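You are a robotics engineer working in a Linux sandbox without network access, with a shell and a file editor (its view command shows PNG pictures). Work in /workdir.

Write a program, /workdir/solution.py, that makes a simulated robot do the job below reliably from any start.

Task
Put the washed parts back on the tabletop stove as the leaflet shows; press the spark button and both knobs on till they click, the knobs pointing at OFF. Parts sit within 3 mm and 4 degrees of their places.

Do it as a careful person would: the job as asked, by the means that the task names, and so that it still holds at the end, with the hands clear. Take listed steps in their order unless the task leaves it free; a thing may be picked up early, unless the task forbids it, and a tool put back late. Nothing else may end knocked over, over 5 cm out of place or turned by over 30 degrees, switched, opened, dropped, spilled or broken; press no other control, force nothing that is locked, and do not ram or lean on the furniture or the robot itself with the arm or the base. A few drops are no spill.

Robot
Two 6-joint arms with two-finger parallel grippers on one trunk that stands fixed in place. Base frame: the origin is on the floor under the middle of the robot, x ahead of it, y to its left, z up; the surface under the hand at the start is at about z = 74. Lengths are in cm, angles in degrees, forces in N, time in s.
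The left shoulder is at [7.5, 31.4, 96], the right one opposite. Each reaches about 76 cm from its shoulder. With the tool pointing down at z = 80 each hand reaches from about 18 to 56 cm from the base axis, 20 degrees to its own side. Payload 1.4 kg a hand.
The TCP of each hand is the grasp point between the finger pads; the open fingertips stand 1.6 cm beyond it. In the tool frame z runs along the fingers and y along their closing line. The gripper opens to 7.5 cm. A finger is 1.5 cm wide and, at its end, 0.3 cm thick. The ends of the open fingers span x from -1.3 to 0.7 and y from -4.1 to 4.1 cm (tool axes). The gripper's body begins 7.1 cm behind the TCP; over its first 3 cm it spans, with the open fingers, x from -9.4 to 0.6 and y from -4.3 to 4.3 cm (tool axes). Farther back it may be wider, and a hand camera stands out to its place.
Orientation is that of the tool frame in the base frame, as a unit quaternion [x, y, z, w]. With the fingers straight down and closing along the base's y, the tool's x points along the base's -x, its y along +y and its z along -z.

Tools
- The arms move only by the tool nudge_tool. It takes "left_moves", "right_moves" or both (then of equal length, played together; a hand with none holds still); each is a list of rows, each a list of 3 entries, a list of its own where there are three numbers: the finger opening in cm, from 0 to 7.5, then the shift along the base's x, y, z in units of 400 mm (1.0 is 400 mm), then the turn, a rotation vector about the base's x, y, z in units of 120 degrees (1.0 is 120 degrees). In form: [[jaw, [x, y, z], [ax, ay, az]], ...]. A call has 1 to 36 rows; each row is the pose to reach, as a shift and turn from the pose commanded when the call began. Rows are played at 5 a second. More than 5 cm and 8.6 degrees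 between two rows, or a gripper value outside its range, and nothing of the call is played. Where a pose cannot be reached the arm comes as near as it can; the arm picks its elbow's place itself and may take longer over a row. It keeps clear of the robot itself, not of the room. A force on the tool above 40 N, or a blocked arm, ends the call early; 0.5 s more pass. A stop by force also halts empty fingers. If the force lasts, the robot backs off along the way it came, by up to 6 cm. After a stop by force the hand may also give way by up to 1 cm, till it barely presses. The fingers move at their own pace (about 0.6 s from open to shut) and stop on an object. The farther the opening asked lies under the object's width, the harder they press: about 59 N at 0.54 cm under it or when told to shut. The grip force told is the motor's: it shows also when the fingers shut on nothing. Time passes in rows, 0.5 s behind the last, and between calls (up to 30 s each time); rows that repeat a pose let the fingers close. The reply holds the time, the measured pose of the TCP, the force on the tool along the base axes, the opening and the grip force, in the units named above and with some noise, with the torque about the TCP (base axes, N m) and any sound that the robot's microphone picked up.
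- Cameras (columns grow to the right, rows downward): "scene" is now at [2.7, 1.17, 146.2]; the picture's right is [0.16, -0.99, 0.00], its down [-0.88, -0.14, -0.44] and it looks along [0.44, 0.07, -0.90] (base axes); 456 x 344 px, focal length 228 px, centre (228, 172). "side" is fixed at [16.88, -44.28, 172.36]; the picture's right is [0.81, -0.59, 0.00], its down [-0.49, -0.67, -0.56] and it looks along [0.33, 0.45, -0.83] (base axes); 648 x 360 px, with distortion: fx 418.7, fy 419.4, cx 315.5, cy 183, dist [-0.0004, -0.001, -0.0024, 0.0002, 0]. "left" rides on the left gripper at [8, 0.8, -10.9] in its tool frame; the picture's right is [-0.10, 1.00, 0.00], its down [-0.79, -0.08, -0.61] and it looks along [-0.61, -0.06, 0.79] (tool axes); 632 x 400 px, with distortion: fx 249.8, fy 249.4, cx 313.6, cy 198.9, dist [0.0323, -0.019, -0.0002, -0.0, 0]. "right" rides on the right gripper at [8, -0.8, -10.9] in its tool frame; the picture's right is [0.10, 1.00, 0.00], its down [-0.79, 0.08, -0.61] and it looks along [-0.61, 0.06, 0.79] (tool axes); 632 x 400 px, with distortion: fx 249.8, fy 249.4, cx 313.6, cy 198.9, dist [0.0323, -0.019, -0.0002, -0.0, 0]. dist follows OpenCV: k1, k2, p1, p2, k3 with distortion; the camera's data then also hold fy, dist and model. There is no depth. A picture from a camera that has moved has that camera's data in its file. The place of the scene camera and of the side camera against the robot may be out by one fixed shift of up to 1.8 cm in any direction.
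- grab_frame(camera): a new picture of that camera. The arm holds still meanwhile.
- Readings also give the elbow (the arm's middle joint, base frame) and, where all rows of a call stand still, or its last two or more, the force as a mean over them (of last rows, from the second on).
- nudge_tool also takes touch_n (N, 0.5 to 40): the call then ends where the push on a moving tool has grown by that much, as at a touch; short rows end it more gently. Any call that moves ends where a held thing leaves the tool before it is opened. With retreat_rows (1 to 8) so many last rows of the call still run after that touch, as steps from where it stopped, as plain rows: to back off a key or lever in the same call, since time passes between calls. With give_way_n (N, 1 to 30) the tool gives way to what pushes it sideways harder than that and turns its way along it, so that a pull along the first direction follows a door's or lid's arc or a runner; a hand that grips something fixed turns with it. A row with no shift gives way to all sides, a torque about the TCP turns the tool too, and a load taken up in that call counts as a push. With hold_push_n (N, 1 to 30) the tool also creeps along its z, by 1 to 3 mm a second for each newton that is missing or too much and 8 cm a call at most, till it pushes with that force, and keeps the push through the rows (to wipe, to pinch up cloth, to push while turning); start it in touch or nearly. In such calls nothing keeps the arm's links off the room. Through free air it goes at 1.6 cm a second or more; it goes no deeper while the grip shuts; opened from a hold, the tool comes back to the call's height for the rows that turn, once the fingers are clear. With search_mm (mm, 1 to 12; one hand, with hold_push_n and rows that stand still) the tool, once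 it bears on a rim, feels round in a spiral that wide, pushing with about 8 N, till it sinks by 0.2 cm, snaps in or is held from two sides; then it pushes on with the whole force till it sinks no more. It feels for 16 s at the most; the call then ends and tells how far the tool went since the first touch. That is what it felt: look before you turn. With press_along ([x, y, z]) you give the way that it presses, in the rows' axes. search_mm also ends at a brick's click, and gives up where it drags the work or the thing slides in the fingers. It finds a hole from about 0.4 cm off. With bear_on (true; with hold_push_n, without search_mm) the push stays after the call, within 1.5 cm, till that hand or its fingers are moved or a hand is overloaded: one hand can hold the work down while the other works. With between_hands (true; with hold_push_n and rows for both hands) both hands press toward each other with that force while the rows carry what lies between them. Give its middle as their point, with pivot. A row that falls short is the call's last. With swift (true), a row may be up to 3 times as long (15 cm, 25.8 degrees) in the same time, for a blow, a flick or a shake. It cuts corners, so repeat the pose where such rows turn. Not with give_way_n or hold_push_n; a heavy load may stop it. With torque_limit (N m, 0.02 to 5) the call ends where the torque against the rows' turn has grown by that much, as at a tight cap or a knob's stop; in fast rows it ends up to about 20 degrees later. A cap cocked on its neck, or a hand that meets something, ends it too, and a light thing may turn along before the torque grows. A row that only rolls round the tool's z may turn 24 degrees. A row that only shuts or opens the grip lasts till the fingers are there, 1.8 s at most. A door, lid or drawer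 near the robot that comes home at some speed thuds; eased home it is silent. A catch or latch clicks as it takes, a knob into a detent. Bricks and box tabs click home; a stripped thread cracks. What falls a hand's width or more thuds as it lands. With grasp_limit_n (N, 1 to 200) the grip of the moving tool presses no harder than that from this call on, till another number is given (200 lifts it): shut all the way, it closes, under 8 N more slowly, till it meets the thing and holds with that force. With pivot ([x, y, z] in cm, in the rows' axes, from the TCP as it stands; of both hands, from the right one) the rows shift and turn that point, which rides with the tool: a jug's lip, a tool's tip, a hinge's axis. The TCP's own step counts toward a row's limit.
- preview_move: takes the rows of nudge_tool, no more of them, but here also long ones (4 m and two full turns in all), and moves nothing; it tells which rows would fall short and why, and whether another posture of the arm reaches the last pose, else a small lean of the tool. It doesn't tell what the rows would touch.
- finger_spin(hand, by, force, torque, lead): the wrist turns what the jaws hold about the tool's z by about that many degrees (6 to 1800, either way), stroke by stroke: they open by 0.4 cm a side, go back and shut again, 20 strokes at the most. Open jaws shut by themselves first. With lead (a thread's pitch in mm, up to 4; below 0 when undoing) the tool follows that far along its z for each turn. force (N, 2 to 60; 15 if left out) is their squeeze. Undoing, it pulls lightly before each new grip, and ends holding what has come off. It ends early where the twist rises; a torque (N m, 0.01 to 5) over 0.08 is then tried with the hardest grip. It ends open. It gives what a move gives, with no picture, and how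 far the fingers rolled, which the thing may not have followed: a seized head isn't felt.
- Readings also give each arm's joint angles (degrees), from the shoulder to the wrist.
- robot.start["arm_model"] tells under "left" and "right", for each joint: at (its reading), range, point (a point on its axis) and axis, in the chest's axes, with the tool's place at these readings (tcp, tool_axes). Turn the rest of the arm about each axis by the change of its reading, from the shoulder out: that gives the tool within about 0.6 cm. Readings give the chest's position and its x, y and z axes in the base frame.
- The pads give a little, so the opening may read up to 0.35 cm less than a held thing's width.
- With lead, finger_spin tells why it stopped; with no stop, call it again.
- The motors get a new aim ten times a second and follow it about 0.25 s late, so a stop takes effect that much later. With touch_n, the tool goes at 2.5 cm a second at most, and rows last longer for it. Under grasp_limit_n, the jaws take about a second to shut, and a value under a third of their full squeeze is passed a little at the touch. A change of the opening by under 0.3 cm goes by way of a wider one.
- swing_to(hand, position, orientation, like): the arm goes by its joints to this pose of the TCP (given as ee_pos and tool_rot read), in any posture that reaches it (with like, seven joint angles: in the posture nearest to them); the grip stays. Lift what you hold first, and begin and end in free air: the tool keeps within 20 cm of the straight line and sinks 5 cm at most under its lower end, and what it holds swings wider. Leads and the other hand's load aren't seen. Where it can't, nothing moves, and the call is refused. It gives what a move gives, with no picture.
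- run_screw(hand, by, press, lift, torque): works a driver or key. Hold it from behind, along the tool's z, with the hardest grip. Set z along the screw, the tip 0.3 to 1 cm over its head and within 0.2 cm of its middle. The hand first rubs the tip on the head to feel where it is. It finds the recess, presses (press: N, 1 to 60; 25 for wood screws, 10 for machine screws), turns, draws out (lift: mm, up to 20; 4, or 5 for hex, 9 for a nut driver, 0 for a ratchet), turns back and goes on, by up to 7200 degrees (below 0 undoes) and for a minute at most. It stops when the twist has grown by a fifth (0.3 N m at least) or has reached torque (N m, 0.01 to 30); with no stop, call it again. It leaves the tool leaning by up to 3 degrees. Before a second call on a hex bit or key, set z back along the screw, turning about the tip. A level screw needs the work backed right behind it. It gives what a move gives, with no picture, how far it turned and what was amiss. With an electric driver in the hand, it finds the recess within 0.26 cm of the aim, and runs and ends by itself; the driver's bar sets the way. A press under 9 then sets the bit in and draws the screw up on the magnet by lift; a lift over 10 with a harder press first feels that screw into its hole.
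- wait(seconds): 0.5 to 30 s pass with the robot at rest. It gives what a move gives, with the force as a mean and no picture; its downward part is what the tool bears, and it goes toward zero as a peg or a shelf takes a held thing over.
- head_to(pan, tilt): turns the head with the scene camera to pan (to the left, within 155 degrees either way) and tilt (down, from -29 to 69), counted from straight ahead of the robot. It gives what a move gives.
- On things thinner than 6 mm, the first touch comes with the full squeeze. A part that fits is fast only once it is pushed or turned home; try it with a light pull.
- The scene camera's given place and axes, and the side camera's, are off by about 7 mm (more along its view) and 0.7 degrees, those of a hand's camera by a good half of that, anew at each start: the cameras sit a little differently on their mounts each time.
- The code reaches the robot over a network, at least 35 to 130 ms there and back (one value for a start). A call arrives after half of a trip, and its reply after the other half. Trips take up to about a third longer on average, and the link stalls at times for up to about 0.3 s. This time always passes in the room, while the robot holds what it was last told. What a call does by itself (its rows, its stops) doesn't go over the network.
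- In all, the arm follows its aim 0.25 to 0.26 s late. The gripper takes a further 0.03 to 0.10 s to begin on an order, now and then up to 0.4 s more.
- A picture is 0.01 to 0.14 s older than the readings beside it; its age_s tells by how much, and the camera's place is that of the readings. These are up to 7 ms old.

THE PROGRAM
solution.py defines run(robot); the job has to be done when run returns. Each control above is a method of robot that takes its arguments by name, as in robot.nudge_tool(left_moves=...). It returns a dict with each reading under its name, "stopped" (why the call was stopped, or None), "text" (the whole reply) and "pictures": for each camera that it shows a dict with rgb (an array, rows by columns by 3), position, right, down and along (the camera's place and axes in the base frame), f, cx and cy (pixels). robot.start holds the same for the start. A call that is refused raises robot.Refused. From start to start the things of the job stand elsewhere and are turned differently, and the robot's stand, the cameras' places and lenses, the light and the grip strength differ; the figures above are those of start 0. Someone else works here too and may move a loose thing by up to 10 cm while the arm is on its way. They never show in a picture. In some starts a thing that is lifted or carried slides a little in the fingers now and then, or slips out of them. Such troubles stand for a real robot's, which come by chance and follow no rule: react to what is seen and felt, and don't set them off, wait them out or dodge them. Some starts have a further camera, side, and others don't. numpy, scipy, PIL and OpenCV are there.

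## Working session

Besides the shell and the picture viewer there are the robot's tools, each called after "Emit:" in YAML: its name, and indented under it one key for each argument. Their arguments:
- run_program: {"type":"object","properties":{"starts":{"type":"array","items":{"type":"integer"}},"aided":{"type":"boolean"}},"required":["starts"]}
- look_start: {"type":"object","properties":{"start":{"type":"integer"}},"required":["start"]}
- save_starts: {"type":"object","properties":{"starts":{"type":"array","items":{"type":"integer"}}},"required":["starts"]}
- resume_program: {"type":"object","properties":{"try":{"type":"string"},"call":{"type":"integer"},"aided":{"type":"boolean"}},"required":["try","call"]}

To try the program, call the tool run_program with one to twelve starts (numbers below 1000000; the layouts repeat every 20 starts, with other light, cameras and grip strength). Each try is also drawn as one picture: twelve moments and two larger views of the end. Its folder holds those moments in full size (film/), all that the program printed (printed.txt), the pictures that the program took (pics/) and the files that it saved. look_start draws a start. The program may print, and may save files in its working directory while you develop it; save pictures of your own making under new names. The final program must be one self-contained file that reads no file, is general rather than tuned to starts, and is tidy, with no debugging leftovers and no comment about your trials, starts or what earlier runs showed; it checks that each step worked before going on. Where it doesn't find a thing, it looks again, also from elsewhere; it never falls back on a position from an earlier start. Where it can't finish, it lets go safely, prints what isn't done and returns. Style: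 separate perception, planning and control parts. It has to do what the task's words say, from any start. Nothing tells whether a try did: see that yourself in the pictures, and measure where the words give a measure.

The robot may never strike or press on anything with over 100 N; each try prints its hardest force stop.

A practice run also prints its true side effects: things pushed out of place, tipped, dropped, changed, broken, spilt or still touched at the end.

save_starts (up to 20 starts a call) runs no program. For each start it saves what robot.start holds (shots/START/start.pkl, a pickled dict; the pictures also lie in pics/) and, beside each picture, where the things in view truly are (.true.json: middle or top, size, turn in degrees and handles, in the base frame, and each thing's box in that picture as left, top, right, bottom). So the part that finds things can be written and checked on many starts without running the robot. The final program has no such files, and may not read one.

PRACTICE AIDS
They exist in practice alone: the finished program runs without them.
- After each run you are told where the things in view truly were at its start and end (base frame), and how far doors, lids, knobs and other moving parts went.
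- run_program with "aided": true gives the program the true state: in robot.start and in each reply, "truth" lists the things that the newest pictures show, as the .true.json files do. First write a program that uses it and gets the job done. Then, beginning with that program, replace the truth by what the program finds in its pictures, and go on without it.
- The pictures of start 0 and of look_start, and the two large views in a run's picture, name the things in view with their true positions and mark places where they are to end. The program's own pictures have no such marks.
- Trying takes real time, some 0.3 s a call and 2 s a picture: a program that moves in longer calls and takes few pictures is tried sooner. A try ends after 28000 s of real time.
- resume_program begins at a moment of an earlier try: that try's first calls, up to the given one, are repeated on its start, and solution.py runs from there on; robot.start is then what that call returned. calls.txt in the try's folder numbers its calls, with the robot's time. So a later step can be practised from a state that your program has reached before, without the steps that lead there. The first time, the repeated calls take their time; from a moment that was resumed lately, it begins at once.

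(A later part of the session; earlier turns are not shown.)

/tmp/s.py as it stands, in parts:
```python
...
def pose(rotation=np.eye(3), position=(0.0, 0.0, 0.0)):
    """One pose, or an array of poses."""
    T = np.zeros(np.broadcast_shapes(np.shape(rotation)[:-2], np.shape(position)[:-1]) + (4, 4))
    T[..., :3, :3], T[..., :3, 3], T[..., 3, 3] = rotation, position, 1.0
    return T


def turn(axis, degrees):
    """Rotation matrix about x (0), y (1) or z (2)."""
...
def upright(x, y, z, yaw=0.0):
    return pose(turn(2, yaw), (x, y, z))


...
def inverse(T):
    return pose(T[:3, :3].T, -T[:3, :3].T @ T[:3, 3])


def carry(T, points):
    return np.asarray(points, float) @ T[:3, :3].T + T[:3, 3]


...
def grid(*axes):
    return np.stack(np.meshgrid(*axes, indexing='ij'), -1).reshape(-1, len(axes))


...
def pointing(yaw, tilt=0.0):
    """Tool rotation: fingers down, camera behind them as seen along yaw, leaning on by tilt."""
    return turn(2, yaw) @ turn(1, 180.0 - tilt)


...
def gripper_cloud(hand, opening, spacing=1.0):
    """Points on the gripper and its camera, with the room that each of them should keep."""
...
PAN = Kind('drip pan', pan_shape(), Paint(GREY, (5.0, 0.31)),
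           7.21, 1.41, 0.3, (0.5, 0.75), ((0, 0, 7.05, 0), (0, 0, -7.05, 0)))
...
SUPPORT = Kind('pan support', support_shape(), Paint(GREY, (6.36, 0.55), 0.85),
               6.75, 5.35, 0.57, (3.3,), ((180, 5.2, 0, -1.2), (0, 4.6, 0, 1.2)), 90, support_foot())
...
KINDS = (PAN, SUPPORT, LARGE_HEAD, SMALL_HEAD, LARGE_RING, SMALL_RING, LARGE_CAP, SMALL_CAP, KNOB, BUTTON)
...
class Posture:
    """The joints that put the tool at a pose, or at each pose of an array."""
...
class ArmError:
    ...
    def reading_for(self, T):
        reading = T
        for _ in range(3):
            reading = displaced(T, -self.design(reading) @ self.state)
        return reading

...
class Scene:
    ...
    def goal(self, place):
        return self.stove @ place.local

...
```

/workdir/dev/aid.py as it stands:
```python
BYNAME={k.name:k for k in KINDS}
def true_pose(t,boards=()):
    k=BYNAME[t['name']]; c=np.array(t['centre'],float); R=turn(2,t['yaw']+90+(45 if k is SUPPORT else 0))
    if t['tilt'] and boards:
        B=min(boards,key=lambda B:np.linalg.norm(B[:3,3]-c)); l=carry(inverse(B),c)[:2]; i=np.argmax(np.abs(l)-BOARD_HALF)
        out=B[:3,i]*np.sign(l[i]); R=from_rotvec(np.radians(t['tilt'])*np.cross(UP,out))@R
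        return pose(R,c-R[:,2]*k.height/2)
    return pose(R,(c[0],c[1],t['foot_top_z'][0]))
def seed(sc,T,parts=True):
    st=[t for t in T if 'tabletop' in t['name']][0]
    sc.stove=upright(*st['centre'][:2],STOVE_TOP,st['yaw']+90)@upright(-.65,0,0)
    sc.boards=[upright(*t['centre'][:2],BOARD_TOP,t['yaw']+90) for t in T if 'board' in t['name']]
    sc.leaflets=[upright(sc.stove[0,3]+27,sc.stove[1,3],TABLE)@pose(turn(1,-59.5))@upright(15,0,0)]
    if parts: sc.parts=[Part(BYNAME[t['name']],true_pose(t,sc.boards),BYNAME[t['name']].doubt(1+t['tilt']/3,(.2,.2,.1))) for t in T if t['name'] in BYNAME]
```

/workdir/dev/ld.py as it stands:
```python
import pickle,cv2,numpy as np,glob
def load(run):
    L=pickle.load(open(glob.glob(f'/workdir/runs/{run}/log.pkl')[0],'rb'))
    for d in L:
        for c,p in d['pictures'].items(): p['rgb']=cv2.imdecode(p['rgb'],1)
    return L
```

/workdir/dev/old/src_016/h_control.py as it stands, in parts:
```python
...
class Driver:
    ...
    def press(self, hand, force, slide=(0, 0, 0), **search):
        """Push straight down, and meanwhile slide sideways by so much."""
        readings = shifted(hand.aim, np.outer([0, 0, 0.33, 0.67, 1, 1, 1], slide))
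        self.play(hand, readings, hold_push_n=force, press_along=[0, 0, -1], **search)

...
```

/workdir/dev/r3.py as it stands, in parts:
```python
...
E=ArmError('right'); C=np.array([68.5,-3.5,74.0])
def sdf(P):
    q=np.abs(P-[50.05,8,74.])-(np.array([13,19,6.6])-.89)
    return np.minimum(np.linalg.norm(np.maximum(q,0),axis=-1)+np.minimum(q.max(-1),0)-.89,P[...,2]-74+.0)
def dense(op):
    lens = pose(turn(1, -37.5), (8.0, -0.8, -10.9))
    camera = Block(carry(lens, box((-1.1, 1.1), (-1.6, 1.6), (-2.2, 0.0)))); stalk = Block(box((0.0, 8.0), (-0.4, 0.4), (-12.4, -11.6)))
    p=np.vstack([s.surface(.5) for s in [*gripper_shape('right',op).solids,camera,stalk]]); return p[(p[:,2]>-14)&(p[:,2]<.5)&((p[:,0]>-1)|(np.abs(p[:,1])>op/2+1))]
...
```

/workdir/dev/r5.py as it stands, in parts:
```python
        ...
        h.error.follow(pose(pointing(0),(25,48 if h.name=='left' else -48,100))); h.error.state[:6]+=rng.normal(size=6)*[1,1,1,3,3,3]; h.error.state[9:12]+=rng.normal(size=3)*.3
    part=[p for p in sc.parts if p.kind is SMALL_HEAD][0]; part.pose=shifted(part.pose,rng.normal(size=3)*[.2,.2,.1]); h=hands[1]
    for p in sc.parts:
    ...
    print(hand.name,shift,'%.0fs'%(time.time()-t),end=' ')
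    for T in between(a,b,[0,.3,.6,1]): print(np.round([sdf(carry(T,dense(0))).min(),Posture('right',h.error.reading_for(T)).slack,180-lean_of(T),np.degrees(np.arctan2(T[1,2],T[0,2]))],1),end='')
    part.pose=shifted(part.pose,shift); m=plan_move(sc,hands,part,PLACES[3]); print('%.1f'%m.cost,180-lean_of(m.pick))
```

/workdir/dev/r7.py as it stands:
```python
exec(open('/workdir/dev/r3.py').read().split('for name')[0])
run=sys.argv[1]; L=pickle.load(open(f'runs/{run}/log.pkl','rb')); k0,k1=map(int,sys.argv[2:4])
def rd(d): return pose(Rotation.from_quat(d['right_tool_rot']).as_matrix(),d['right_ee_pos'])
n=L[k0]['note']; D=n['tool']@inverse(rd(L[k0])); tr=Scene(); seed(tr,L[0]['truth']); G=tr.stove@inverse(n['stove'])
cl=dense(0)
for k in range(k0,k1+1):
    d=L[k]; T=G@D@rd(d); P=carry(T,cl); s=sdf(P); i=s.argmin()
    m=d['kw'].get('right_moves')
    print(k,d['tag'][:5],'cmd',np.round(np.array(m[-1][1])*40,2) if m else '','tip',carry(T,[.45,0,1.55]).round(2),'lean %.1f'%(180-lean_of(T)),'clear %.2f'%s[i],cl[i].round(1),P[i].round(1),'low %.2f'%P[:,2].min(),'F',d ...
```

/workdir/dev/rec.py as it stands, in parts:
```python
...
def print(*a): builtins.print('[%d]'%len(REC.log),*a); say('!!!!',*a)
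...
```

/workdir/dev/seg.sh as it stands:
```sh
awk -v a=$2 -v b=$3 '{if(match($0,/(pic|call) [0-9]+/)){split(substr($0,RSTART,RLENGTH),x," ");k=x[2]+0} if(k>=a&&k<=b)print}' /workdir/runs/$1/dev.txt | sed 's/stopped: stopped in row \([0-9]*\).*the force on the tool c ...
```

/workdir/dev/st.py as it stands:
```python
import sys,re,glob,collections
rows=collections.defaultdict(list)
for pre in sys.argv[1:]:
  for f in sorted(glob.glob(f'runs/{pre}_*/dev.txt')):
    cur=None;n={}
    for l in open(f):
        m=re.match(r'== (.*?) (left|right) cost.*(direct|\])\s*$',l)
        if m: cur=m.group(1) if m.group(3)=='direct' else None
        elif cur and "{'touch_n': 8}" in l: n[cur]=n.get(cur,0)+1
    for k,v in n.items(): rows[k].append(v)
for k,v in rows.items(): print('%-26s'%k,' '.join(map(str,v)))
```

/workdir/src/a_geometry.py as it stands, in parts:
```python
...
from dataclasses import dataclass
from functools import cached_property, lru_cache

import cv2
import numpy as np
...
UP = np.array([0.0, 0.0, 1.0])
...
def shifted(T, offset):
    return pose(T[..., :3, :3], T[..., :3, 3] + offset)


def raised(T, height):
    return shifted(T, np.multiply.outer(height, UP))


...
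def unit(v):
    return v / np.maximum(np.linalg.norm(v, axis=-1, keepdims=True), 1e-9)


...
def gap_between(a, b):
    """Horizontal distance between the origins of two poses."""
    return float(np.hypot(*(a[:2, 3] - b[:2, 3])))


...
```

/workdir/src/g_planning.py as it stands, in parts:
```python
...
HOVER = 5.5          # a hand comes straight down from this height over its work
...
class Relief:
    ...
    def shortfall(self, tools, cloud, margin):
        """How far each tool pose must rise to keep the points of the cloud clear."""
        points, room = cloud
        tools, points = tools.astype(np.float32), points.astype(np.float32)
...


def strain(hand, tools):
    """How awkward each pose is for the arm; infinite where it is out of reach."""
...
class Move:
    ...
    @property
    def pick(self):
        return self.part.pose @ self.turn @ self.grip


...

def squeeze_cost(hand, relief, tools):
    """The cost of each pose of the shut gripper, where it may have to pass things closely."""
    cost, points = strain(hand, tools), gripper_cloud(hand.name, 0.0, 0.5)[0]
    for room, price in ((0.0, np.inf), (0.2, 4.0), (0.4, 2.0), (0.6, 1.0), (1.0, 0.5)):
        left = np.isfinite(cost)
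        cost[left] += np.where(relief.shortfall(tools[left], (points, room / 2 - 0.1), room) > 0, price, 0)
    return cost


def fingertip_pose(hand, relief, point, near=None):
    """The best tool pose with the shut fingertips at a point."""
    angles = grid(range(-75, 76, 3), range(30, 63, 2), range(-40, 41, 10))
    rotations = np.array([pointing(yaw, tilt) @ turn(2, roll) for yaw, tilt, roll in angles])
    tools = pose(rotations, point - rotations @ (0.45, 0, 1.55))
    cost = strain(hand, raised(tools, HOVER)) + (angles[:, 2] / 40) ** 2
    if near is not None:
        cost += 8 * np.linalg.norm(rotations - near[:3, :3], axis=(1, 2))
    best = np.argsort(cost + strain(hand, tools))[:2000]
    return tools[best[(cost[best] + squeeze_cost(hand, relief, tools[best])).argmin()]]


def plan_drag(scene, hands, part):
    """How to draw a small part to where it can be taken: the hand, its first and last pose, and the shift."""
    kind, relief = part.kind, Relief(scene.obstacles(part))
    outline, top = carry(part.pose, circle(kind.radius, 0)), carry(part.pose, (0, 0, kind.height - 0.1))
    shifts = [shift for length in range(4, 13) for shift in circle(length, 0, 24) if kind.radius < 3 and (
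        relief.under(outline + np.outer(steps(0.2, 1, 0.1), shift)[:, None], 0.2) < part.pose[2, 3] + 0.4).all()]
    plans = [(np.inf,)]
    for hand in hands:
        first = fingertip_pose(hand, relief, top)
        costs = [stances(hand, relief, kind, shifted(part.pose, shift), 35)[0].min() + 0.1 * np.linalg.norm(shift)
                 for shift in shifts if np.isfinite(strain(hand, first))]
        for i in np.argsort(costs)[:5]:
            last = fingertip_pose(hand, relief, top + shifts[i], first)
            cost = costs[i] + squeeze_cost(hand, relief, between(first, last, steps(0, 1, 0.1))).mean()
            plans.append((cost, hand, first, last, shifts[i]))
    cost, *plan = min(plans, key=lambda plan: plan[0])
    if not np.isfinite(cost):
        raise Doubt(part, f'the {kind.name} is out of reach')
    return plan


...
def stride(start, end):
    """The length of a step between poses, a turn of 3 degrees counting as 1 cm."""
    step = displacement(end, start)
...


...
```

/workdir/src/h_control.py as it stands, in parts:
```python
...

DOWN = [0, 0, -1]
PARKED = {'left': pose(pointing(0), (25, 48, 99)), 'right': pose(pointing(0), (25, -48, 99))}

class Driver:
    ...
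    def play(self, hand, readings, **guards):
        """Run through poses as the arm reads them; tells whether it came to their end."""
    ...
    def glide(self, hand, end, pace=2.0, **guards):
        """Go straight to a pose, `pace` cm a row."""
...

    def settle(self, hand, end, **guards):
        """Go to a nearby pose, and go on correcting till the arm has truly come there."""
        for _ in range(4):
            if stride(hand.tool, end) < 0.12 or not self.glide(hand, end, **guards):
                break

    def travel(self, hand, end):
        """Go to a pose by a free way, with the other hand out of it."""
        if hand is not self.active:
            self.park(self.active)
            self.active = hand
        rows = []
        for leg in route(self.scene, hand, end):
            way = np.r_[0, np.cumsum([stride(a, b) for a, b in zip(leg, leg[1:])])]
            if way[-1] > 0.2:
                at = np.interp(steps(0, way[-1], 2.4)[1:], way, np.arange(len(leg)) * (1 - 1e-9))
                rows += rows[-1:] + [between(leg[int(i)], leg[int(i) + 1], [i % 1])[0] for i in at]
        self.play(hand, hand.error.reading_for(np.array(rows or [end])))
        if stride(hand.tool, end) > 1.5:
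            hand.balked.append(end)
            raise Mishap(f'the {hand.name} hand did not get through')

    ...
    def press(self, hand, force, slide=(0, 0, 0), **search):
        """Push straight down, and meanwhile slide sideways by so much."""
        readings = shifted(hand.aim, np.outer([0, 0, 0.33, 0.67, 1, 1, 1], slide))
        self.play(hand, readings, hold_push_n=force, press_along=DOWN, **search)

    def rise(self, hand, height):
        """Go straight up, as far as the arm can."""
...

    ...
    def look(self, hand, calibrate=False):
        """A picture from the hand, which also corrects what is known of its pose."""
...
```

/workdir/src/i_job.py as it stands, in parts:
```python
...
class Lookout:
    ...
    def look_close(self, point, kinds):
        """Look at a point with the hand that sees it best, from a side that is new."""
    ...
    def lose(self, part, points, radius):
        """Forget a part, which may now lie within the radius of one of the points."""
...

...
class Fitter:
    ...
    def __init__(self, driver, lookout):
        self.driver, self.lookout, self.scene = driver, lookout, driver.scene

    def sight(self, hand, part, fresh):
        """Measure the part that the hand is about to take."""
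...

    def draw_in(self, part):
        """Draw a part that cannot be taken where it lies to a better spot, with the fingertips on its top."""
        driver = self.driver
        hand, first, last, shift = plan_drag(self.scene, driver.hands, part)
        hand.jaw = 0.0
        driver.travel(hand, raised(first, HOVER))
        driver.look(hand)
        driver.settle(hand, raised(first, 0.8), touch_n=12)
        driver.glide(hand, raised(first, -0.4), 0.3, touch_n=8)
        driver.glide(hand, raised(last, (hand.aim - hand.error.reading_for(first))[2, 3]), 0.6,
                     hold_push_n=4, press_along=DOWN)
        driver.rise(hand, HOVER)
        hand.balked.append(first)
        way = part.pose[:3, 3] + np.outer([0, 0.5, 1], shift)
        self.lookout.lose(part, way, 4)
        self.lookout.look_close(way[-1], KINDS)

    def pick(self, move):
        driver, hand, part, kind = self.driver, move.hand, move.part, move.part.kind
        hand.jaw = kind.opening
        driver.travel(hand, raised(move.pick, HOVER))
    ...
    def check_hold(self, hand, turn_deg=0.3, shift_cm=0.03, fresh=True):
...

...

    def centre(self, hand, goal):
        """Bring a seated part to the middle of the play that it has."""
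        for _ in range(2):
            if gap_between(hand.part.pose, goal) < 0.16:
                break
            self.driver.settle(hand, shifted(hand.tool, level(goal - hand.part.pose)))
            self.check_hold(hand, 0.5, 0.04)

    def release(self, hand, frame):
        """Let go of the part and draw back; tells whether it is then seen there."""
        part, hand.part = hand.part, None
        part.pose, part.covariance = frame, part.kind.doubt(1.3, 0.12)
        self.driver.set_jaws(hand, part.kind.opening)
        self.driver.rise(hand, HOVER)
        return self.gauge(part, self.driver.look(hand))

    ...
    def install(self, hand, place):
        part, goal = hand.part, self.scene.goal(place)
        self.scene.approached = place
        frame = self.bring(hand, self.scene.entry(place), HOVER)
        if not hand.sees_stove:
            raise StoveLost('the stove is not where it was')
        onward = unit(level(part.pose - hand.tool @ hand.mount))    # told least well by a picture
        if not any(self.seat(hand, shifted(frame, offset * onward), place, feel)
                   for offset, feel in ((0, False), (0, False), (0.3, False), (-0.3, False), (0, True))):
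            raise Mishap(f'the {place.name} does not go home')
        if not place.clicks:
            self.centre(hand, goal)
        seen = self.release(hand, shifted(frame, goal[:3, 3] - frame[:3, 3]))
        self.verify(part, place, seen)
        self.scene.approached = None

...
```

```bash
cd /workdir && sed -i 's/inverse(rd(L\[k0\]))/inverse(rd(L[k0-1]))/; s/    d=L\[k\]; T=/    d=L[k]\n    if d["tag"]!="nudge_tool": continue\n    T=/' dev/r7.py && python dev/r7.py 017_start50 150 158; python dev/r7.py 017_start70 137 142; python dev/r7.py 017_start90 179 185; grep -n "stopped: stopped" runs/017_start50/dev.txt | grep -v "changed by as" | cut -c1-200; sh dev/seg.sh 017_start50 70 100
```

```text
151 nudge cmd [-0.04 -0.11 -4.74] tip [68.66 -3.48 76.85] lean 58.0 clear 0.62 [  8.9   0.8 -10.2] [ 56.7 -11.6  76.6] low 75.55 F [-0.3, 0.5, 0.4] T [0.01, 0.03, 0.03] J [15.7, 80.2, 0.0, 37.0, 11.5, 62.4, 0.0]
152 nudge cmd [0.04 0.05 0.04] tip [68.8  -3.41 76.85] lean 58.1 clear 0.60 [  8.9   0.8 -10.2] [ 56.8 -11.6  76.6] low 75.53 F [-1.8, -0.3, -0.2] T [-0.01, 0.03, -0.03] J [15.7, 80.9, 0.0, 35.7, 12.0, 62.4, 0.0]
153 nudge cmd [-0.02 -0.   -0.03] tip [68.8  -3.41 76.86] lean 58.1 clear 0.60 [  8.9   0.8 -10.2] [ 56.8 -11.6  76.6] low 75.54 F [-0.5, -0.1, 0.7] T [-0.04, 0.0, -0.02] J [15.7, 80.9, 0.0, 35.7, 12.0, 62.4, 0.0]
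154 nudge cmd [-0.03 -0.01 -0.05] tip [68.74 -3.46 76.7 ] lean 58.0 clear 0.61 [  8.9   0.8 -10.2] [ 56.7 -11.6  76.5] low 75.40 F [-1.0, -0.5, 0.1] T [0.03, 0.03, -0.05] J [15.7, 80.8, 0.0, 36.2, 11.7, 62.4, 0.0]
155 nudge cmd [-0.05 -0.01 -1.35] tip [69.41 -3.13 76.34] lean 60.0 clear 0.34 [  8.9   0.8 -10.2] [ 57.5 -11.3  75.5] low 74.43 F [-1.6, -1.7, 2.7] T [0.02, -0.06, -0.03] J [15.8, 82.3, 0.0, 35.5, 8.5, 62.1, 0.0]
156 nudge cmd [ 1.78 -7.53 -0.02] tip [ 71.12 -10.3   75.16] lean 57.7 clear -0.11 [ 10.2  -2.4 -12. ] [ 58.1 -20.9  73.9] low 73.89 F [3.2, 2.7, 4.6] T [-0.37, 0.65, -0.23] J [11.2, 77.9, 0.0, 45.5, 3.7, 67.9, -4.5]
157 nudge cmd [ 0.02 -0.03  5.51] tip [ 70.39 -11.08  79.22] lean 55.4 clear 4.02 [ 0.7  3.4 -6.2] [ 63.5 -12.2  84. ] low 78.64 F [0.2, 0.2, -0.1] T [0.01, -0.01, 0.0] J [11.0, 72.0, 0.0, 46.0, 11.5, 68.3, -5.7]
158 nudge cmd [-6.57 -1.81  2.62] tip [ 63.42 -13.59  81.24] lean 32.5 clear 3.13 [0.6 0.5 0.4] [ 62.6 -13.3  82.1] low 82.08 F [-1.3, 0.1, -1.5] T [0.03, -0.02, 0.0] J [16.2, 65.7, 0.0, 41.8, 41.4, 90.7, -1.6]
138 nudge cmd [ 0.2  -0.07 -4.56] tip [68.62 -3.4  76.78] lean 57.9 clear 0.82 [ 0.7  2.6 -5.3] [63.3 -6.1 81. ] low 75.50 F [-2.5, 0.4, 0.3] T [0.0, 0.01, -0.02] J [15.5, 84.5, 0.0, 27.6, 17.4, 60.2, -2.2]
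139 nudge cmd [-0.01 -0.02 -1.23] tip [69.   -3.28 76.15] lean 58.9 clear 0.37 [ 0.7  3.4 -6.2] [62.6 -6.  80.9] low 74.58 F [0.9, 0.7, 3.3] T [0.01, 0.0, 0.0] J [15.5, 86.0, 0.0, 26.6, 15.7, 60.1, -2.1]
140 nudge cmd [ 1.99 -8.45 -0.06] tip [ 71.39 -11.39  74.88] lean 57.6 clear -0.36 [ 10.2  -2.4 -12. ] [ 58.2 -21.8  73.6] low 73.64 F [-2.2, 1.9, 4.7] T [-0.29, 0.54, -0.13] J [10.4, 78.5, 0.0, 44.1, 4.1, 68.0, -4.6]
141 nudge cmd [-0.   -0.04  5.5 ] tip [ 70.69 -12.14  79.05] lean 55.4 clear 4.42 [ 0.7  3.4 -6.2] [ 63.7 -13.1  83.8] low 78.48 F [0.2, 0.4, 0.1] T [0.02, -0.01, 0.01] J [10.1, 72.5, 0.0, 44.9, 11.8, 68.3, -6.2]
142 nudge cmd [-9.95 -5.    6.38] tip [ 60.27 -17.62  84.96] lean 33.0 clear 8.76 [0.6 0.5 0.4] [ 59.4 -17.6  85.8] low 85.81 F [3.7, 0.4, 1.0] T [0.03, 0.03, 0.0] J [11.1, 51.6, 0.0, 59.1, 39.1, 79.9, -17.8]
180 nudge cmd [-0.02  0.01 -4.83] tip [68.79 -3.59 76.63] lean 57.9 clear 0.78 [ 0.7  2.6 -5.3] [63.4 -6.2 80.8] low 75.35 F [0.3, -0.2, 1.1] T [0.02, 0.03, -0.02] J [15.4, 82.1, 0.0, 33.3, 13.5, 61.0, -1.3]
181 nudge cmd [-0.01  0.06 -0.07] tip [68.77 -3.53 76.43] lean 57.7 clear 0.66 [ 0.7  2.6 -5.8] [63.1 -6.5 80.9] low 75.21 F [-1.9, -0.5, 0.8] T [0.0, 0.01, -0.02] J [15.5, 82.4, 0.0, 33.1, 13.5, 61.0, -1.3]
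182 nudge cmd [0.04 0.04 0.07] tip [68.88 -3.48 76.54] lean 58.0 clear 0.79 [ 0.7  2.6 -5.8] [63.2 -6.5 81. ] low 75.23 F [0.2, -0.5, -0.3] T [-0.05, 0.0, -0.01] J [15.4, 82.9, 0.0, 32.1, 13.8, 60.8, -1.1]
183 nudge cmd [-0.01  0.01 -1.19] tip [69.42 -3.19 76.31] lean 59.7 clear 0.49 [ 10.2  -2.4 -12. ] [ 58.  -15.4  74.5] low 74.49 F [0.5, -1.1, 3.1] T [0.0, -0.07, -0.03] J [15.4, 84.5, 0.0, 30.7, 11.8, 60.4, -0.9]
184 nudge cmd [ 1.84 -8.58 -0.03] tip [ 71.45 -11.45  75.14] lean 57.7 clear -0.13 [ 10.2  -2.4 -12. ] [ 58.6 -22.3  73.9] low 73.87 F [-2.5, 2.4, 4.0] T [-0.27, 0.54, -0.26] J [9.9, 78.9, 0.0, 43.4, 5.1, 65.6, -5.9]
185 nudge cmd [-0.   -0.04  5.5 ] tip [ 70.69 -12.19  79.21] lean 55.3 clear 4.65 [ 10.2  -2.4 -12. ] [ 57.9 -23.1  78.6] low 78.65 F [0.9, 0.0, -0.5] T [0.0, -0.01, -0.01] J [9.6, 72.7, 0.0, 44.5, 12.7, 66.2, -7.5]
90:   call 83 right {} F [2.0, 0.7, 11.1] w 0.18 stopped: stopped in row 5 (right hand): the force on the tool passed its limit at 47 heard None
94:   call 85 right {} F [-0.2, 0.6, 4.6] w 0.18 stopped: stopped in row 1 (right hand): the force on the tool passed its limit at 43 heard None
pic 71 r 0.00/0 | drip pan 0.79,0.79/1201 [ 0.0  0.0 -0.0 |-0.03 -0.12  0.01] at 72.76 -31.11 74.22 l2.9 y-0.0 TRUE [73.1, -30.2] y-151.0 t3 z73.9 
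   call 72 right {'touch_n': 10} F [-0.1, 0.1, 0.9] w 2.13 
pic 73 r 0.00/0 | drip pan 0.89,0.89/1024 [-0.0 -0.1  0.0 | 0.28 -0.09 -0.09] at 73.04 -31.20 74.13 l2.8 y-0.0 TRUE [73.1, -30.2] y-151.0 t3 z73.9 
   jaws 0.0 -> 0.18
pic 80 r 0.00/0 | drip pan 0.87,0.87/996 [ 0.3 -0.4 -0.0 | 0.55  0.03  0.10] at 72.80 -31.31 75.55 l4.8 y20.1 TRUE [72.8, -30.3] y-148.0 t5 z74.7 
pic 82 r 0.93/202 | drip pan 0.91,0.91/1001 [ 0.3  0.1 -0.0 |-0.03  0.01 -0.03] at 59.99 -30.09 77.59 l1.3 y10.1 TRUE [59.9, -29.1] y-158.0 t1 z77.4 
   call 83 right {} F [2.0, 0.7, 11.1] w 0.18 stopped: stopped in row 5 (right hand): the force on the tool passed its limit at 47 heard None
   travel miss [-0.8  1.5 -0.5 |-0.44 -0.41  1.25] slack 15.38
pic 84 r 0.61/203 | drip pan 0.92,0.92/1002 [ 0.1  0.0 -0.0 | 0.00 -0.01 -0.01] at 59.86 -30.00 77.74 l1.6 y9.6 TRUE [59.7, -29.0] y-159.0 t2 z77.4 
   call 85 right {} F [-0.2, 0.6, 4.6] w 0.18 stopped: stopped in row 1 (right hand): the force on the tool passed its limit at 43 heard None
   travel miss [-1.0  2.0 -0.4 |-0.48 -0.39  1.15] slack 15.24
pic 86 r 0.94/203 | drip pan 0.90,0.90/1002 [ 0.1 -0.0 -0.0 | 0.00  0.01 -0.00] at 59.78 -29.98 77.52 l2.3 y9.5 TRUE [59.7, -29.0] y-159.0 t2 z77.2 
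!!!! the drip pan cannot be put down as it is held; trying again
pic 89 r 0.85/122 | drip pan 0.86,0.86/962 [-0.0  0.0  0.0 |-0.00 -0.01 -0.00] at 59.82 -29.52 75.67 l1.5 y10.2 TRUE [59.7, -28.7] y-158.0 t2 z75.4 
   call 90 right {'touch_n': 8} F [-1.8, 0.8, 3.1] w 0.18 
   jaws 2.1 -> 2.1
pic 93 r 0.86/185 | drip pan 0.92,0.92/950 [-0.2 -0.3 -0.0 |-0.23  0.12  0.07] at 60.25 -29.42 74.67 l0.4 y10.0 TRUE [60.3, -28.6] y-158.0 t0 z74.6 
pic 95 r 0.00/0
     admit drip pan m1.29 at 60.4 -29.3 74.8 l1 TRUE [60.3, -28.6] y-158.0 t0 z74.6
     admit pan support m1.60 at 43.1 -29.1 74.9 l1 TRUE [43.0, -28.6] y-91.0 t0 z74.6
pic 97 r 0.99/845
     admit small burner head m1.31 at 68.9 -4.3 73.9 l0 TRUE [68.5, -3.5] y-5.0 t0 z74.0
   LOSE drip pan [ 60.4 -29.3  74.8] 4
pic 99 r 0.00/0
     admit drip pan m1.30 at 60.3 -29.1 74.7 l0 TRUE [60.3, -28.6] y-158.0 t0 z74.6
     admit spark button m1.58 at 50.8 -26.2 74.6 l0 TRUE [50.8, -25.8] y-87.0 t0 z74.6
== right drip pan right cost 1.3 lean 20 twist -10 from [ 60.3 -29.1  74.7] direct
```

```bash
cd /workdir && cat > dev/r6.py <<'E'
exec(open('/workdir/dev/r3.py').read().split('for name')[0])
B=inverse(upright(50.9,-27.6,74,3))
def sdf2(P):
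    q=np.abs(carry(B,P))-[17.5,13.5,.6]
    return np.minimum(sdf(P),np.linalg.norm(np.maximum(q,0),axis=-1)+np.minimum(q.max(-1),0))
if __name__=='__main__':
  cl=dense(0); A=grid(range(10,90,3),np.arange(30,66,1.5),range(-60,91,10))
  R=np.array([pointing(y,t)@turn(2,r) for y,t,r in A])
  for z in (1.75,):
    T=pose(R,C+[0,0,z]-R@[.6,0,1.6]); P=Posture('right',E.reading_for(T))
    ok=(P.slack>0)&(P.leeway>2.5); d=np.array([sdf2(carry(t,cl)).min() for t in T[ok]]); s=P.slack[ok]
    for need in (0,.1,.2,.4,.7,1.2):
      m=np.where(s>need,d,-9)
      for i in np.argsort(-m)[:2]:
        Q=carry(T[ok][i],cl); print(z,need,'clear %.2f'%m[i],A[ok][i],P.joints[ok][i].round(0),'low %.2f'%Q[:,2].min(),cl[sdf2(Q).argmin()].round(1))
E
OMP_NUM_THREADS=1 python dev/r6.py
```

```text
1.75 0 clear 0.64 [49.  52.5 20. ] [ 17.  85.  25.  22. 115.  -1.] low 76.13 [ 0.7  2.6 -5.3]
1.75 0 clear 0.59 [52. 54. 20.] [ 16.  86.  23.  22. 119.  -3.] low 75.75 [ 0.7  2.6 -5.8]
1.75 0.1 clear 0.64 [49.  52.5 20. ] [ 17.  85.  25.  22. 115.  -1.] low 76.13 [ 0.7  2.6 -5.3]
1.75 0.1 clear 0.59 [52. 54. 20.] [ 16.  86.  23.  22. 119.  -3.] low 75.75 [ 0.7  2.6 -5.8]
1.75 0.2 clear 0.64 [49.  52.5 20. ] [ 17.  85.  25.  22. 115.  -1.] low 76.13 [ 0.7  2.6 -5.3]
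1.75 0.2 clear 0.50 [49. 54. 20.] [ 16.  82.  33.  16. 116.  -0.] low 75.75 [ 0.7  2.6 -5.8]
1.75 0.4 clear 0.50 [49. 54. 20.] [ 16.  82.  33.  16. 116.  -0.] low 75.75 [ 0.7  2.6 -5.8]
1.75 0.4 clear 0.42 [52.  55.5 20. ] [ 16.  83.  31.  16. 119.  -2.] low 75.32 [ 0.7  3.  -6.2]
1.75 0.7 clear 0.50 [49. 54. 20.] [ 16.  82.  33.  16. 116.  -0.] low 75.75 [ 0.7  2.6 -5.8]
1.75 0.7 clear 0.33 [49.  55.5 20. ] [ 16.  80.  38.  11. 117.   0.] low 75.32 [ 0.7  2.6 -5.8]
1.75 1.2 clear 0.16 [49. 57. 20.] [ 16.  79.  42.   7. 117.   1.] low 74.88 [ 0.7  2.6 -5.8]
1.75 1.2 clear 0.08 [46.  55.5 20. ] [ 17.  78.  43.   7. 114.   3.] low 75.32 [  8.9   0.8 -10.2]
```

```bash
cd /workdir && python dev/st.py 017; for r in 44 45 47 48 49 52 54 55 56; do echo "-- $r"; awk '/^== /{on=($0~/support/)} on' runs/017_start$r/dev.txt | grep -E 'misfit|hold_push|jaws 2.37|^==|!!!' | sed 's/  *misfit/ m/; s/ *call.*hold_push.*/ PRESS/; s/ *jaws.*/ |open/; s/ cost.*//' | tr '\n' ' ' | sed 's/==/\n/g'; echo; done
```

```text
left drip pan              1 1 1 1 1 1 1 1 1 1 1 1
right drip pan             1 1 1 1 1 1 1 1 1 1 1 1
left large burner head     1 1 1 1 1 1 1 1 1 1 1 1
right small burner head    1 1 1 1 1 8 1 1 1 1 10 11
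left large flame ring      1 1 1 1 1 1 1 1 1
right small flame ring     1 1 1 1 1 1 1 1 1
left large burner cap      1 1 1 1 1 1 1 1 1
right small burner cap     1 1 1 1 1 1 1 1 1
left pan support           1 1 1 1 1 1 1 1 1
right pan support          1 1 1 1 1 2 1 1 1
left stove knob            1 1 1 1 1 1 1 1 1
right stove knob           1 1 1 1 1 1 1 1 1
spark button               1 1 2 1 1 1 1 1 1
-- 44

 left pan support left  m 0.05 0.07 0.2  |open  m 0.14 0.07 0.2 
 right pan support right  m 0.04 0.07 0.3  |open  m 0.10 0.05 0.3 
-- 45

 left pan support left  m 0.07 0.09 0.2  |open  m 0.15 0.04 0.2 
 right pan support right  m 0.40 1.07 0.4  PRESS  m 0.10 0.61 1.4  PRESS  m 0.27 0.08 1.0  |open  m 0.22 0.02 0.2 
-- 47

 left pan support left  m 0.06 0.04 0.2  |open  m 0.15 0.05 0.1 
 right pan support right  m 0.11 0.05 0.1  |open  m 0.13 0.05 0.2 
-- 48

 left pan support left  m 0.07 0.08 0.1  |open  m 0.13 0.07 0.4 
 right pan support right  m 0.05 0.03 0.1  |open  m 0.10 0.05 0.1 
-- 49

 left pan support left  m 0.00 0.05 0.1  |open  m 0.04 0.03 0.2 
 right pan support right  m 0.15 0.01 0.2  |open  m 0.14 0.03 0.2 
-- 52

 left pan support left  m 0.08 0.06 0.2  |open  m 0.17 0.04 0.2 
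 right pan support right  m 0.30 1.08 0.2  PRESS  m 0.26 0.93 1.3  PRESS  m 0.21 0.24 1.6  |open  m 0.30 0.01 0.1  m 0.29 0.00 0.2  m 0.29 0.01 0.1 !!!! the right pan support does not sit right; trying again 
 right pan support left  m 0.06 0.04 0.2  |open  m 0.09 0.03 0.3 
-- 54

 left pan support left  m 0.13 0.06 0.1  |open  m 0.16 0.05 0.3 
 right pan support right  m 0.09 0.03 0.2  |open  m 0.18 0.04 0.2 
-- 55

 left pan support left  m 0.03 0.05 0.1  |open  m 0.16 0.07 0.2 
 right pan support right  m 0.09 0.05 0.1  |open  m 0.13 0.02 0.1 
-- 56

 left pan support left  m 0.08 0.10 0.3  |open  m 0.07 0.05 0.1 
 right pan support right  m 0.09 0.00 0.2  |open  m 0.02 0.02 0.2 
```

```bash
cd /workdir && cat > dev/lu.py <<'E'
exec(open('/workdir/dev/ba.py').read())
run=sys.argv[1]; L=pickle.load(open(f'runs/{run}/log.pkl','rb'))
for k in range(int(sys.argv[2]),int(sys.argv[3])):
  d=L[k]
  if d['tag']=='nudge_tool':
    h='left' if 'left_moves' in d['kw'] else 'right'; m=d['kw'][h+'_moves']; print(k,len(m),np.round(np.array(m[-1][1])*40,2),np.round(np.array(m[-1][2])*120,2),d[h+'_ee_pos'],d[h+'_wrist_force'],d[h+'_joint angles'],str(d['stopped'])[:16])
E
grep -B9 -m1 'misfit 0.40 1.07' runs/017_start45/dev.txt | cut -c1-150;  grep -B9 -m1 'misfit 0.30 1.08' runs/017_start52/dev.txt | cut -c1-150
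```

```text
   pic 272 t499 r loc 0.82/2593 [-0.1 -0.0  0.0 |-0.06 -0.02 -0.11] 
     trk n support 0.93,0.93/1119 [-0.1  0.0  0.0 |-0.01 -0.00 -0.00] at 53.59 -1.53 85.82 l1.0 y-136.0 TRUE [53.4, -2.2] y-1.0 t1 z85.6 
   pic 274 t504 r loc 0.81/2346 [-0.0  0.0 -0.1 |-0.01 -0.01 -0.07] 
     trk n support 0.86,0.86/1116 [ 0.0 -0.0  0.0 |-0.01 -0.00 -0.00] at 53.73 -1.44 82.25 l1.0 y-136.0 TRUE [53.5, -2.2] y-1.0 t1 z82.0 
   pic 276 t508 r loc 0.81/2389 [ 0.1 -0.1 -0.0 | 0.05 -0.01  0.05] 
     trk n support 0.90,0.90/1115 [-0.0  0.0 -0.0 | 0.00  0.00  0.00] at 53.80 -1.36 82.35 l0.5 y-136.0 TRUE [53.6, -2.1] y-1.0 t0 z82.3 
   call 279 right {'touch_n': 8} F [-1.7, -1.1, -2.4] w 0.59 stopped: stopped in row 5 (right hand): the force on the tool changed by as much as  hear
   pic 280 t513 r loc 0.77/2330 [ 0.1 -0.1  0.0 | 0.03  0.05  0.09] 
     trk n support 0.93,0.93/1109 [-0.2 -0.1 -0.0 | 0.01 -0.02 -0.00] at 53.58 -1.39 81.97 l0.4 y-136.0 TRUE [53.3, -2.2] y-1.0 t0 z82.0 
     misfit 0.40 1.07 0.4
   pic 279 t532 r loc 0.81/2807 [-0.1  0.1 -0.1 | 0.07 -0.16 -0.16] 
     trk n support 0.94,0.94/1269 [-0.1  0.0 -0.2 |-0.00 -0.01 -0.00] at 53.79 6.95 85.69 l1.5 y-135.4 TRUE [53.9, 7.8] y180.0 t1 z85.4 
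   pic 281 t537 r loc 0.78/2605 [-0.0  0.1 -0.1 | 0.01 -0.04 -0.03] 
     trk n support 0.86,0.86/1245 [-0.0 -0.0 -0.0 | 0.00 -0.01 -0.00] at 53.73 7.24 82.31 l1.0 y-134.9 TRUE [53.8, 8.1] y-180.0 t1 z82.1 
   pic 283 t541 r loc 0.77/2613 [ 0.0 -0.0  0.0 | 0.03  0.01  0.02] 
     trk n support 0.91,0.91/1241 [-0.0 -0.0  0.0 | 0.00 -0.00 -0.00] at 53.74 7.41 82.35 l0.6 y-134.8 TRUE [53.8, 8.3] y-180.0 t1 z82.3 
   call 286 right {'touch_n': 8} F [0.2, -0.5, -0.2] w 0.55 stopped: stopped in row 5 (right hand): the force on the tool changed by as much as  heard
   pic 287 t547 r loc 0.74/2540 [ 0.1 -0.0  0.1 |-0.02  0.08  0.08] 
     trk n support 0.91,0.91/1240 [-0.1  0.1 -0.0 |-0.01 -0.01 -0.02] at 53.70 7.51 81.98 l0.2 y-134.7 TRUE [53.7, 8.4] y-180.0 t0 z82.0 
     misfit 0.30 1.08 0.2
```

```bash
cd /workdir && python dev/lu.py 017_start45 270 286; python dev/lu.py 017_start52 278 292
```

```text
271 20 [10.75 26.09  9.49] [-1.67 -0.62 85.59] [49.28, -5.11, 91.24] [5.2, 2.5, -2.0] [29.6, 50.4, 0.0, 47.2, 66.3, 86.3, -10.5] None
273 4 [ 0.13  0.14 -3.62] [ 0.32 -0.23  0.04] [49.4, -4.98, 87.67] [3.4, 1.6, -1.5] [29.6, 50.7, 0.0, 54.8, 58.5, 86.2, -10.5] None
275 1 [0.04 0.05 0.09] [ 0.17 -0.21  0.05] [49.4, -4.92, 87.68] [-0.6, -0.4, -3.0] [29.7, 50.0, 0.0, 56.1, 57.4, 86.2, -10.4] None
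277 1 [ 0.03  0.06 -0.13] [ 0.09 -0.14 -0.  ] [49.48, -4.9, 87.73] [-0.6, 0.6, -2.1] [29.7, 50.0, 0.0, 56.0, 57.3, 86.2, -10.4] None
278 1 [-0.02  0.09 -0.  ] [ 0.07 -0.08  0.06] [49.45, -4.74, 87.71] [0.9, 0.3, -2.1] [29.8, 50.1, 0.0, 55.8, 57.3, 86.2, -10.3] None
279 6 [ 0.01  0.01 -1.64] [ 0.05 -0.04  0.02] [49.14, -5.0, 87.21] [-1.7, -1.1, -2.4] [29.8, 48.9, 0.0, 59.1, 55.2, 86.5, -10.3] stopped in row 5
281 7 [0.6 0.6 0. ] [0. 0. 0.] [49.5, -4.65, 86.83] [-2.2, -1.0, -3.1] [30.1, 51.7, 0.0, 54.8, 57.6, 86.9, -10.1] None
283 7 [-0.16  0.36  0.  ] [0. 0. 0.] [49.48, -4.28, 86.25] [-0.5, -1.8, 0.2] [30.4, 51.9, 0.0, 55.8, 56.0, 86.9, -9.5] None
285 1 [-0.19 -0.2  -0.02] [-0.07  0.12  0.04] [49.45, -4.31, 86.18] [2.2, -0.9, 1.3] [30.4, 51.1, 0.0, 57.5, 54.6, 86.9, -9.5] None
278 3 [ 0.65  1.49 -2.01] [ 0.54 -0.63  4.3 ] [50.56, 4.08, 90.86] [2.5, 1.4, -2.4] [36.0, 56.6, 0.0, 38.8, 57.3, 83.6, -6.2] None
280 4 [-0.07  0.29 -3.49] [ 0.51 -0.42  0.34] [50.51, 4.36, 87.51] [3.5, 2.6, -2.9] [36.1, 55.2, 0.0, 49.2, 47.8, 83.0, -6.3] None
282 1 [0.02 0.1  0.07] [ 0.2  -0.36  0.08] [50.47, 4.5, 87.42] [-1.2, -1.0, -3.3] [36.3, 55.0, 0.0, 50.0, 47.0, 83.3, -6.3] None
284 1 [ 0.02  0.01 -0.14] [ 0.14 -0.17 -0.11] [50.43, 4.57, 87.41] [-3.7, -3.2, -2.2] [36.4, 54.3, 0.0, 51.5, 45.6, 83.2, -6.3] None
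285 1 [ 0.04 -0.    0.01] [ 0.04 -0.06 -0.06] [50.49, 4.54, 87.49] [2.3, 1.5, -3.2] [36.3, 54.2, 0.0, 51.5, 45.6, 83.2, -6.3] None
286 6 [ 0.02  0.01 -1.61] [-0.01  0.01 -0.08] [50.42, 4.49, 86.93] [0.2, -0.5, -0.2] [36.3, 54.1, 0.0, 52.8, 44.4, 83.2, -6.3] stopped in row 5
288 7 [0.6 0.1 0. ] [0. 0. 0.] [50.64, 4.54, 86.76] [-2.0, -2.3, 3.3] [36.0, 55.9, 0.0, 49.8, 46.4, 82.6, -6.3] None
290 7 [ 0.6  -0.58  0.  ] [0. 0. 0.] [51.14, 4.13, 86.13] [0.7, 1.2, -0.5] [35.2, 56.8, 0.0, 49.4, 46.1, 81.9, -7.0] None
```

```bash
cd /workdir && cat > dev/ed.py <<'E'
def sub(f,a,b):
    s=open(f).read(); assert s.count(a)==1,(f,a,s.count(a)); open(f,'w').write(s.replace(a,b))
def cut(f,a,b,new):
    s=open(f).read(); i=s.index(a); j=s.index(b,i); open(f,'w').write(s[:i]+new+s[j:])
E
python - <<'E'
exec(open('dev/ed.py').read())
cut('src/i_job.py','    def centre(','    def release(','''    def centre(self, hand, frame):
        """Bring a seated part to the middle of the play that it has, just clear of the bottom."""
        for _ in range(3):
            if gap_between(hand.part.pose, frame) < 0.1:
                break
            self.driver.settle(hand, raised(frame, 0.15) @ inverse(hand.hold), tolerance=0.08)
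            self.check_hold(hand, 0.5, 0.04)

''')
sub('src/i_job.py','''        if not place.clicks:
            self.centre(hand, goal)
        seen = self.release(hand, shifted(frame, goal[:3, 3] - frame[:3, 3]))
''','''        frame = shifted(frame, (goal - frame)[:3, 3])
        if part.kind in (PAN, SUPPORT):
            self.centre(hand, frame)
        seen = self.release(hand, frame)
''')
sub('src/h_control.py','def settle(self, hand, end, **guards):','def settle(self, hand, end, tolerance=0.12, **guards):')
sub('src/h_control.py','stride(hand.tool, end) < 0.12','stride(hand.tool, end) < tolerance')
sub('src/h_control.py','''        self.play(hand, hand.error.reading_for(np.array(rows or [end])))
        if stride(hand.tool, end) > 1.5:
''','''        if not self.play(hand, hand.error.reading_for(np.array(rows or [end]))) or stride(hand.tool, end) > 1.5:
''')
sub('src/h_control.py','press_along=DOWN','press_along=[0, 0, -1]')
sub('src/h_control.py','DOWN = [0, 0, -1]\n','')
cut('src/g_planning.py','def squeeze_cost','def fingertip_pose','''def squeeze_cost(hand, relief, tools):
    """The cost of each pose of the shut gripper, where it may have to pass things closely."""
    cost, (points, room) = strain(hand, tools), gripper_cloud(hand.name, 0.0, 0.5)
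    left = np.isfinite(cost)
    near, wide = (np.maximum(relief.shortfall(tools[left], (points, 1.7 * room), margin), 0) for margin in (0.2, 0.6))
    cost[left] += np.where(near < 0.7, 15 * near ** 2, np.inf) + np.minimum(wide, 1)
    return cost


''')
sub('src/g_planning.py','point - rotations @ (0.45, 0, 1.55))','point - rotations @ (0.6, 0, 1.6))')
sub('src/g_planning.py','''range(30, 63, 2), range(-40''','''np.arange(30, 61, 1.5), range(-40''')
sub('src/g_planning.py','kind.height - 0.1))','kind.height - 0.4))')
cut('src/i_job.py','    def draw_in','    def pick(','''    def draw_in(self, part):
        """Draw a part that cannot be taken where it lies to a better spot, with the fingertips in its bore.

        The hand may not see the part from there, so it aims a little differently each time.
        """
        driver = self.driver
        hand, first, last, shift = plan_drag(self.scene, driver.hands, part)
        first = shifted(first, next(self.aims) * np.cross(UP, unit(shift)))
        hand.jaw = 0.0
        driver.travel(hand, raised(first, HOVER))
        driver.look(hand)
        driver.settle(hand, raised(first, 1.0), touch_n=12)
        driver.glide(hand, raised(first, -0.3), 0.3, touch_n=8)
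        driver.glide(hand, raised(last, -0.3), 0.4, touch_n=15)
        driver.rise(hand, HOVER)
        way = part.pose[:3, 3] + np.outer([0, 0.5, 1], shift)
        self.lookout.lose(part, way, 4)
        self.lookout.look_close(way[-1], KINDS)

''')
sub('src/i_job.py','''        self.driver, self.lookout, self.scene = driver, lookout, driver.scene
''','''        self.driver, self.lookout, self.scene = driver, lookout, driver.scene
        self.aims = cycle((0.0, 0.4, -0.4))
''')
sub('src/a_geometry.py','from functools import cached_property, lru_cache\n','from functools import cached_property, lru_cache\nfrom itertools import cycle\n')
s=open('dev/r5.py').read()
s=s.replace("exec(open('/workdir/dev/r3.py').read().split('for name')[0])","exec(open('/workdir/dev/r6.py').read().split('if __name')[0])").replace("[sdf(carry(T,dense(0))).min(),","[sdf2(carry(T,dense(0))).min(),carry(T,dense(0))[:,2].min(),").replace("[0,.3,.6,1]","[0,.5,1]").replace("rng.normal(size=3)*[.2,.2,.1])","rng.normal(size=3)*[.2,.2,.1]+[.2,0,0])")
open('dev/r5.py','w').write(s)
E
export OMP_NUM_THREADS=1; (python dev/r5.py 1 >/tmp/a1 & python dev/r5.py 2 > /tmp/a2; wait); cat /tmp/a1 /tmp/a2
```

```text
right [  3.106 -11.591   0.   ] 25s [ 0.5 75.7  1.  54.  48. ][ 1.1 75.8  1.8 53.8 42. ][ 1.1 75.7  2.1 54.  36. ]7.1 47.5
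right [  3.106 -11.591   0.   ] 23s [ 0.5 75.7  0.6 54.  48. ][ 1.1 75.7  1.6 53.7 40.5][ 1.  75.6  2.2 54.  33. ]7.5 50.0
right [  3.106 -11.591   0.   ] 24s [ 0.4 75.6  0.7 54.  48. ][ 1.  75.7  1.5 53.8 42. ][ 1.  75.6  1.9 54.  36. ]7.4 50.0
right [  2.847 -10.625   0.   ] 27s [ 0.5 75.6  0.6 54.  48. ][ 1.  75.6  1.5 53.8 42. ][ 1.  75.6  1.9 54.  36. ]7.4 50.0
right [  2.847 -10.625   0.   ] 25s [ 0.5 75.4  1.2 55.5 48. ][ 1.  75.6  1.8 54.5 42.1][ 1.2 75.8  2.1 54.  36. ]7.5 47.5
right [  3.106 -11.591   0.   ] 22s [ 0.5 75.5  1.1 55.5 48. ][ 0.9 75.5  1.9 55.3 42. ][ 0.9 75.5  2.3 55.5 36. ]7.4 47.5
right [  3.106 -11.591   0.   ] 25s [ 0.5 75.7  0.5 54.  48. ][ 1.1 75.7  1.5 53.7 40.5][ 1.1 75.7  2.  54.  33. ]7.7 50.0
right [  3.106 -11.591   0.   ] 27s [ 0.3 75.7  1.  54.  48. ][ 1.  75.7  1.8 53.8 42. ][ 1.1 75.7  2.2 54.  36. ]7.1 50.0
```

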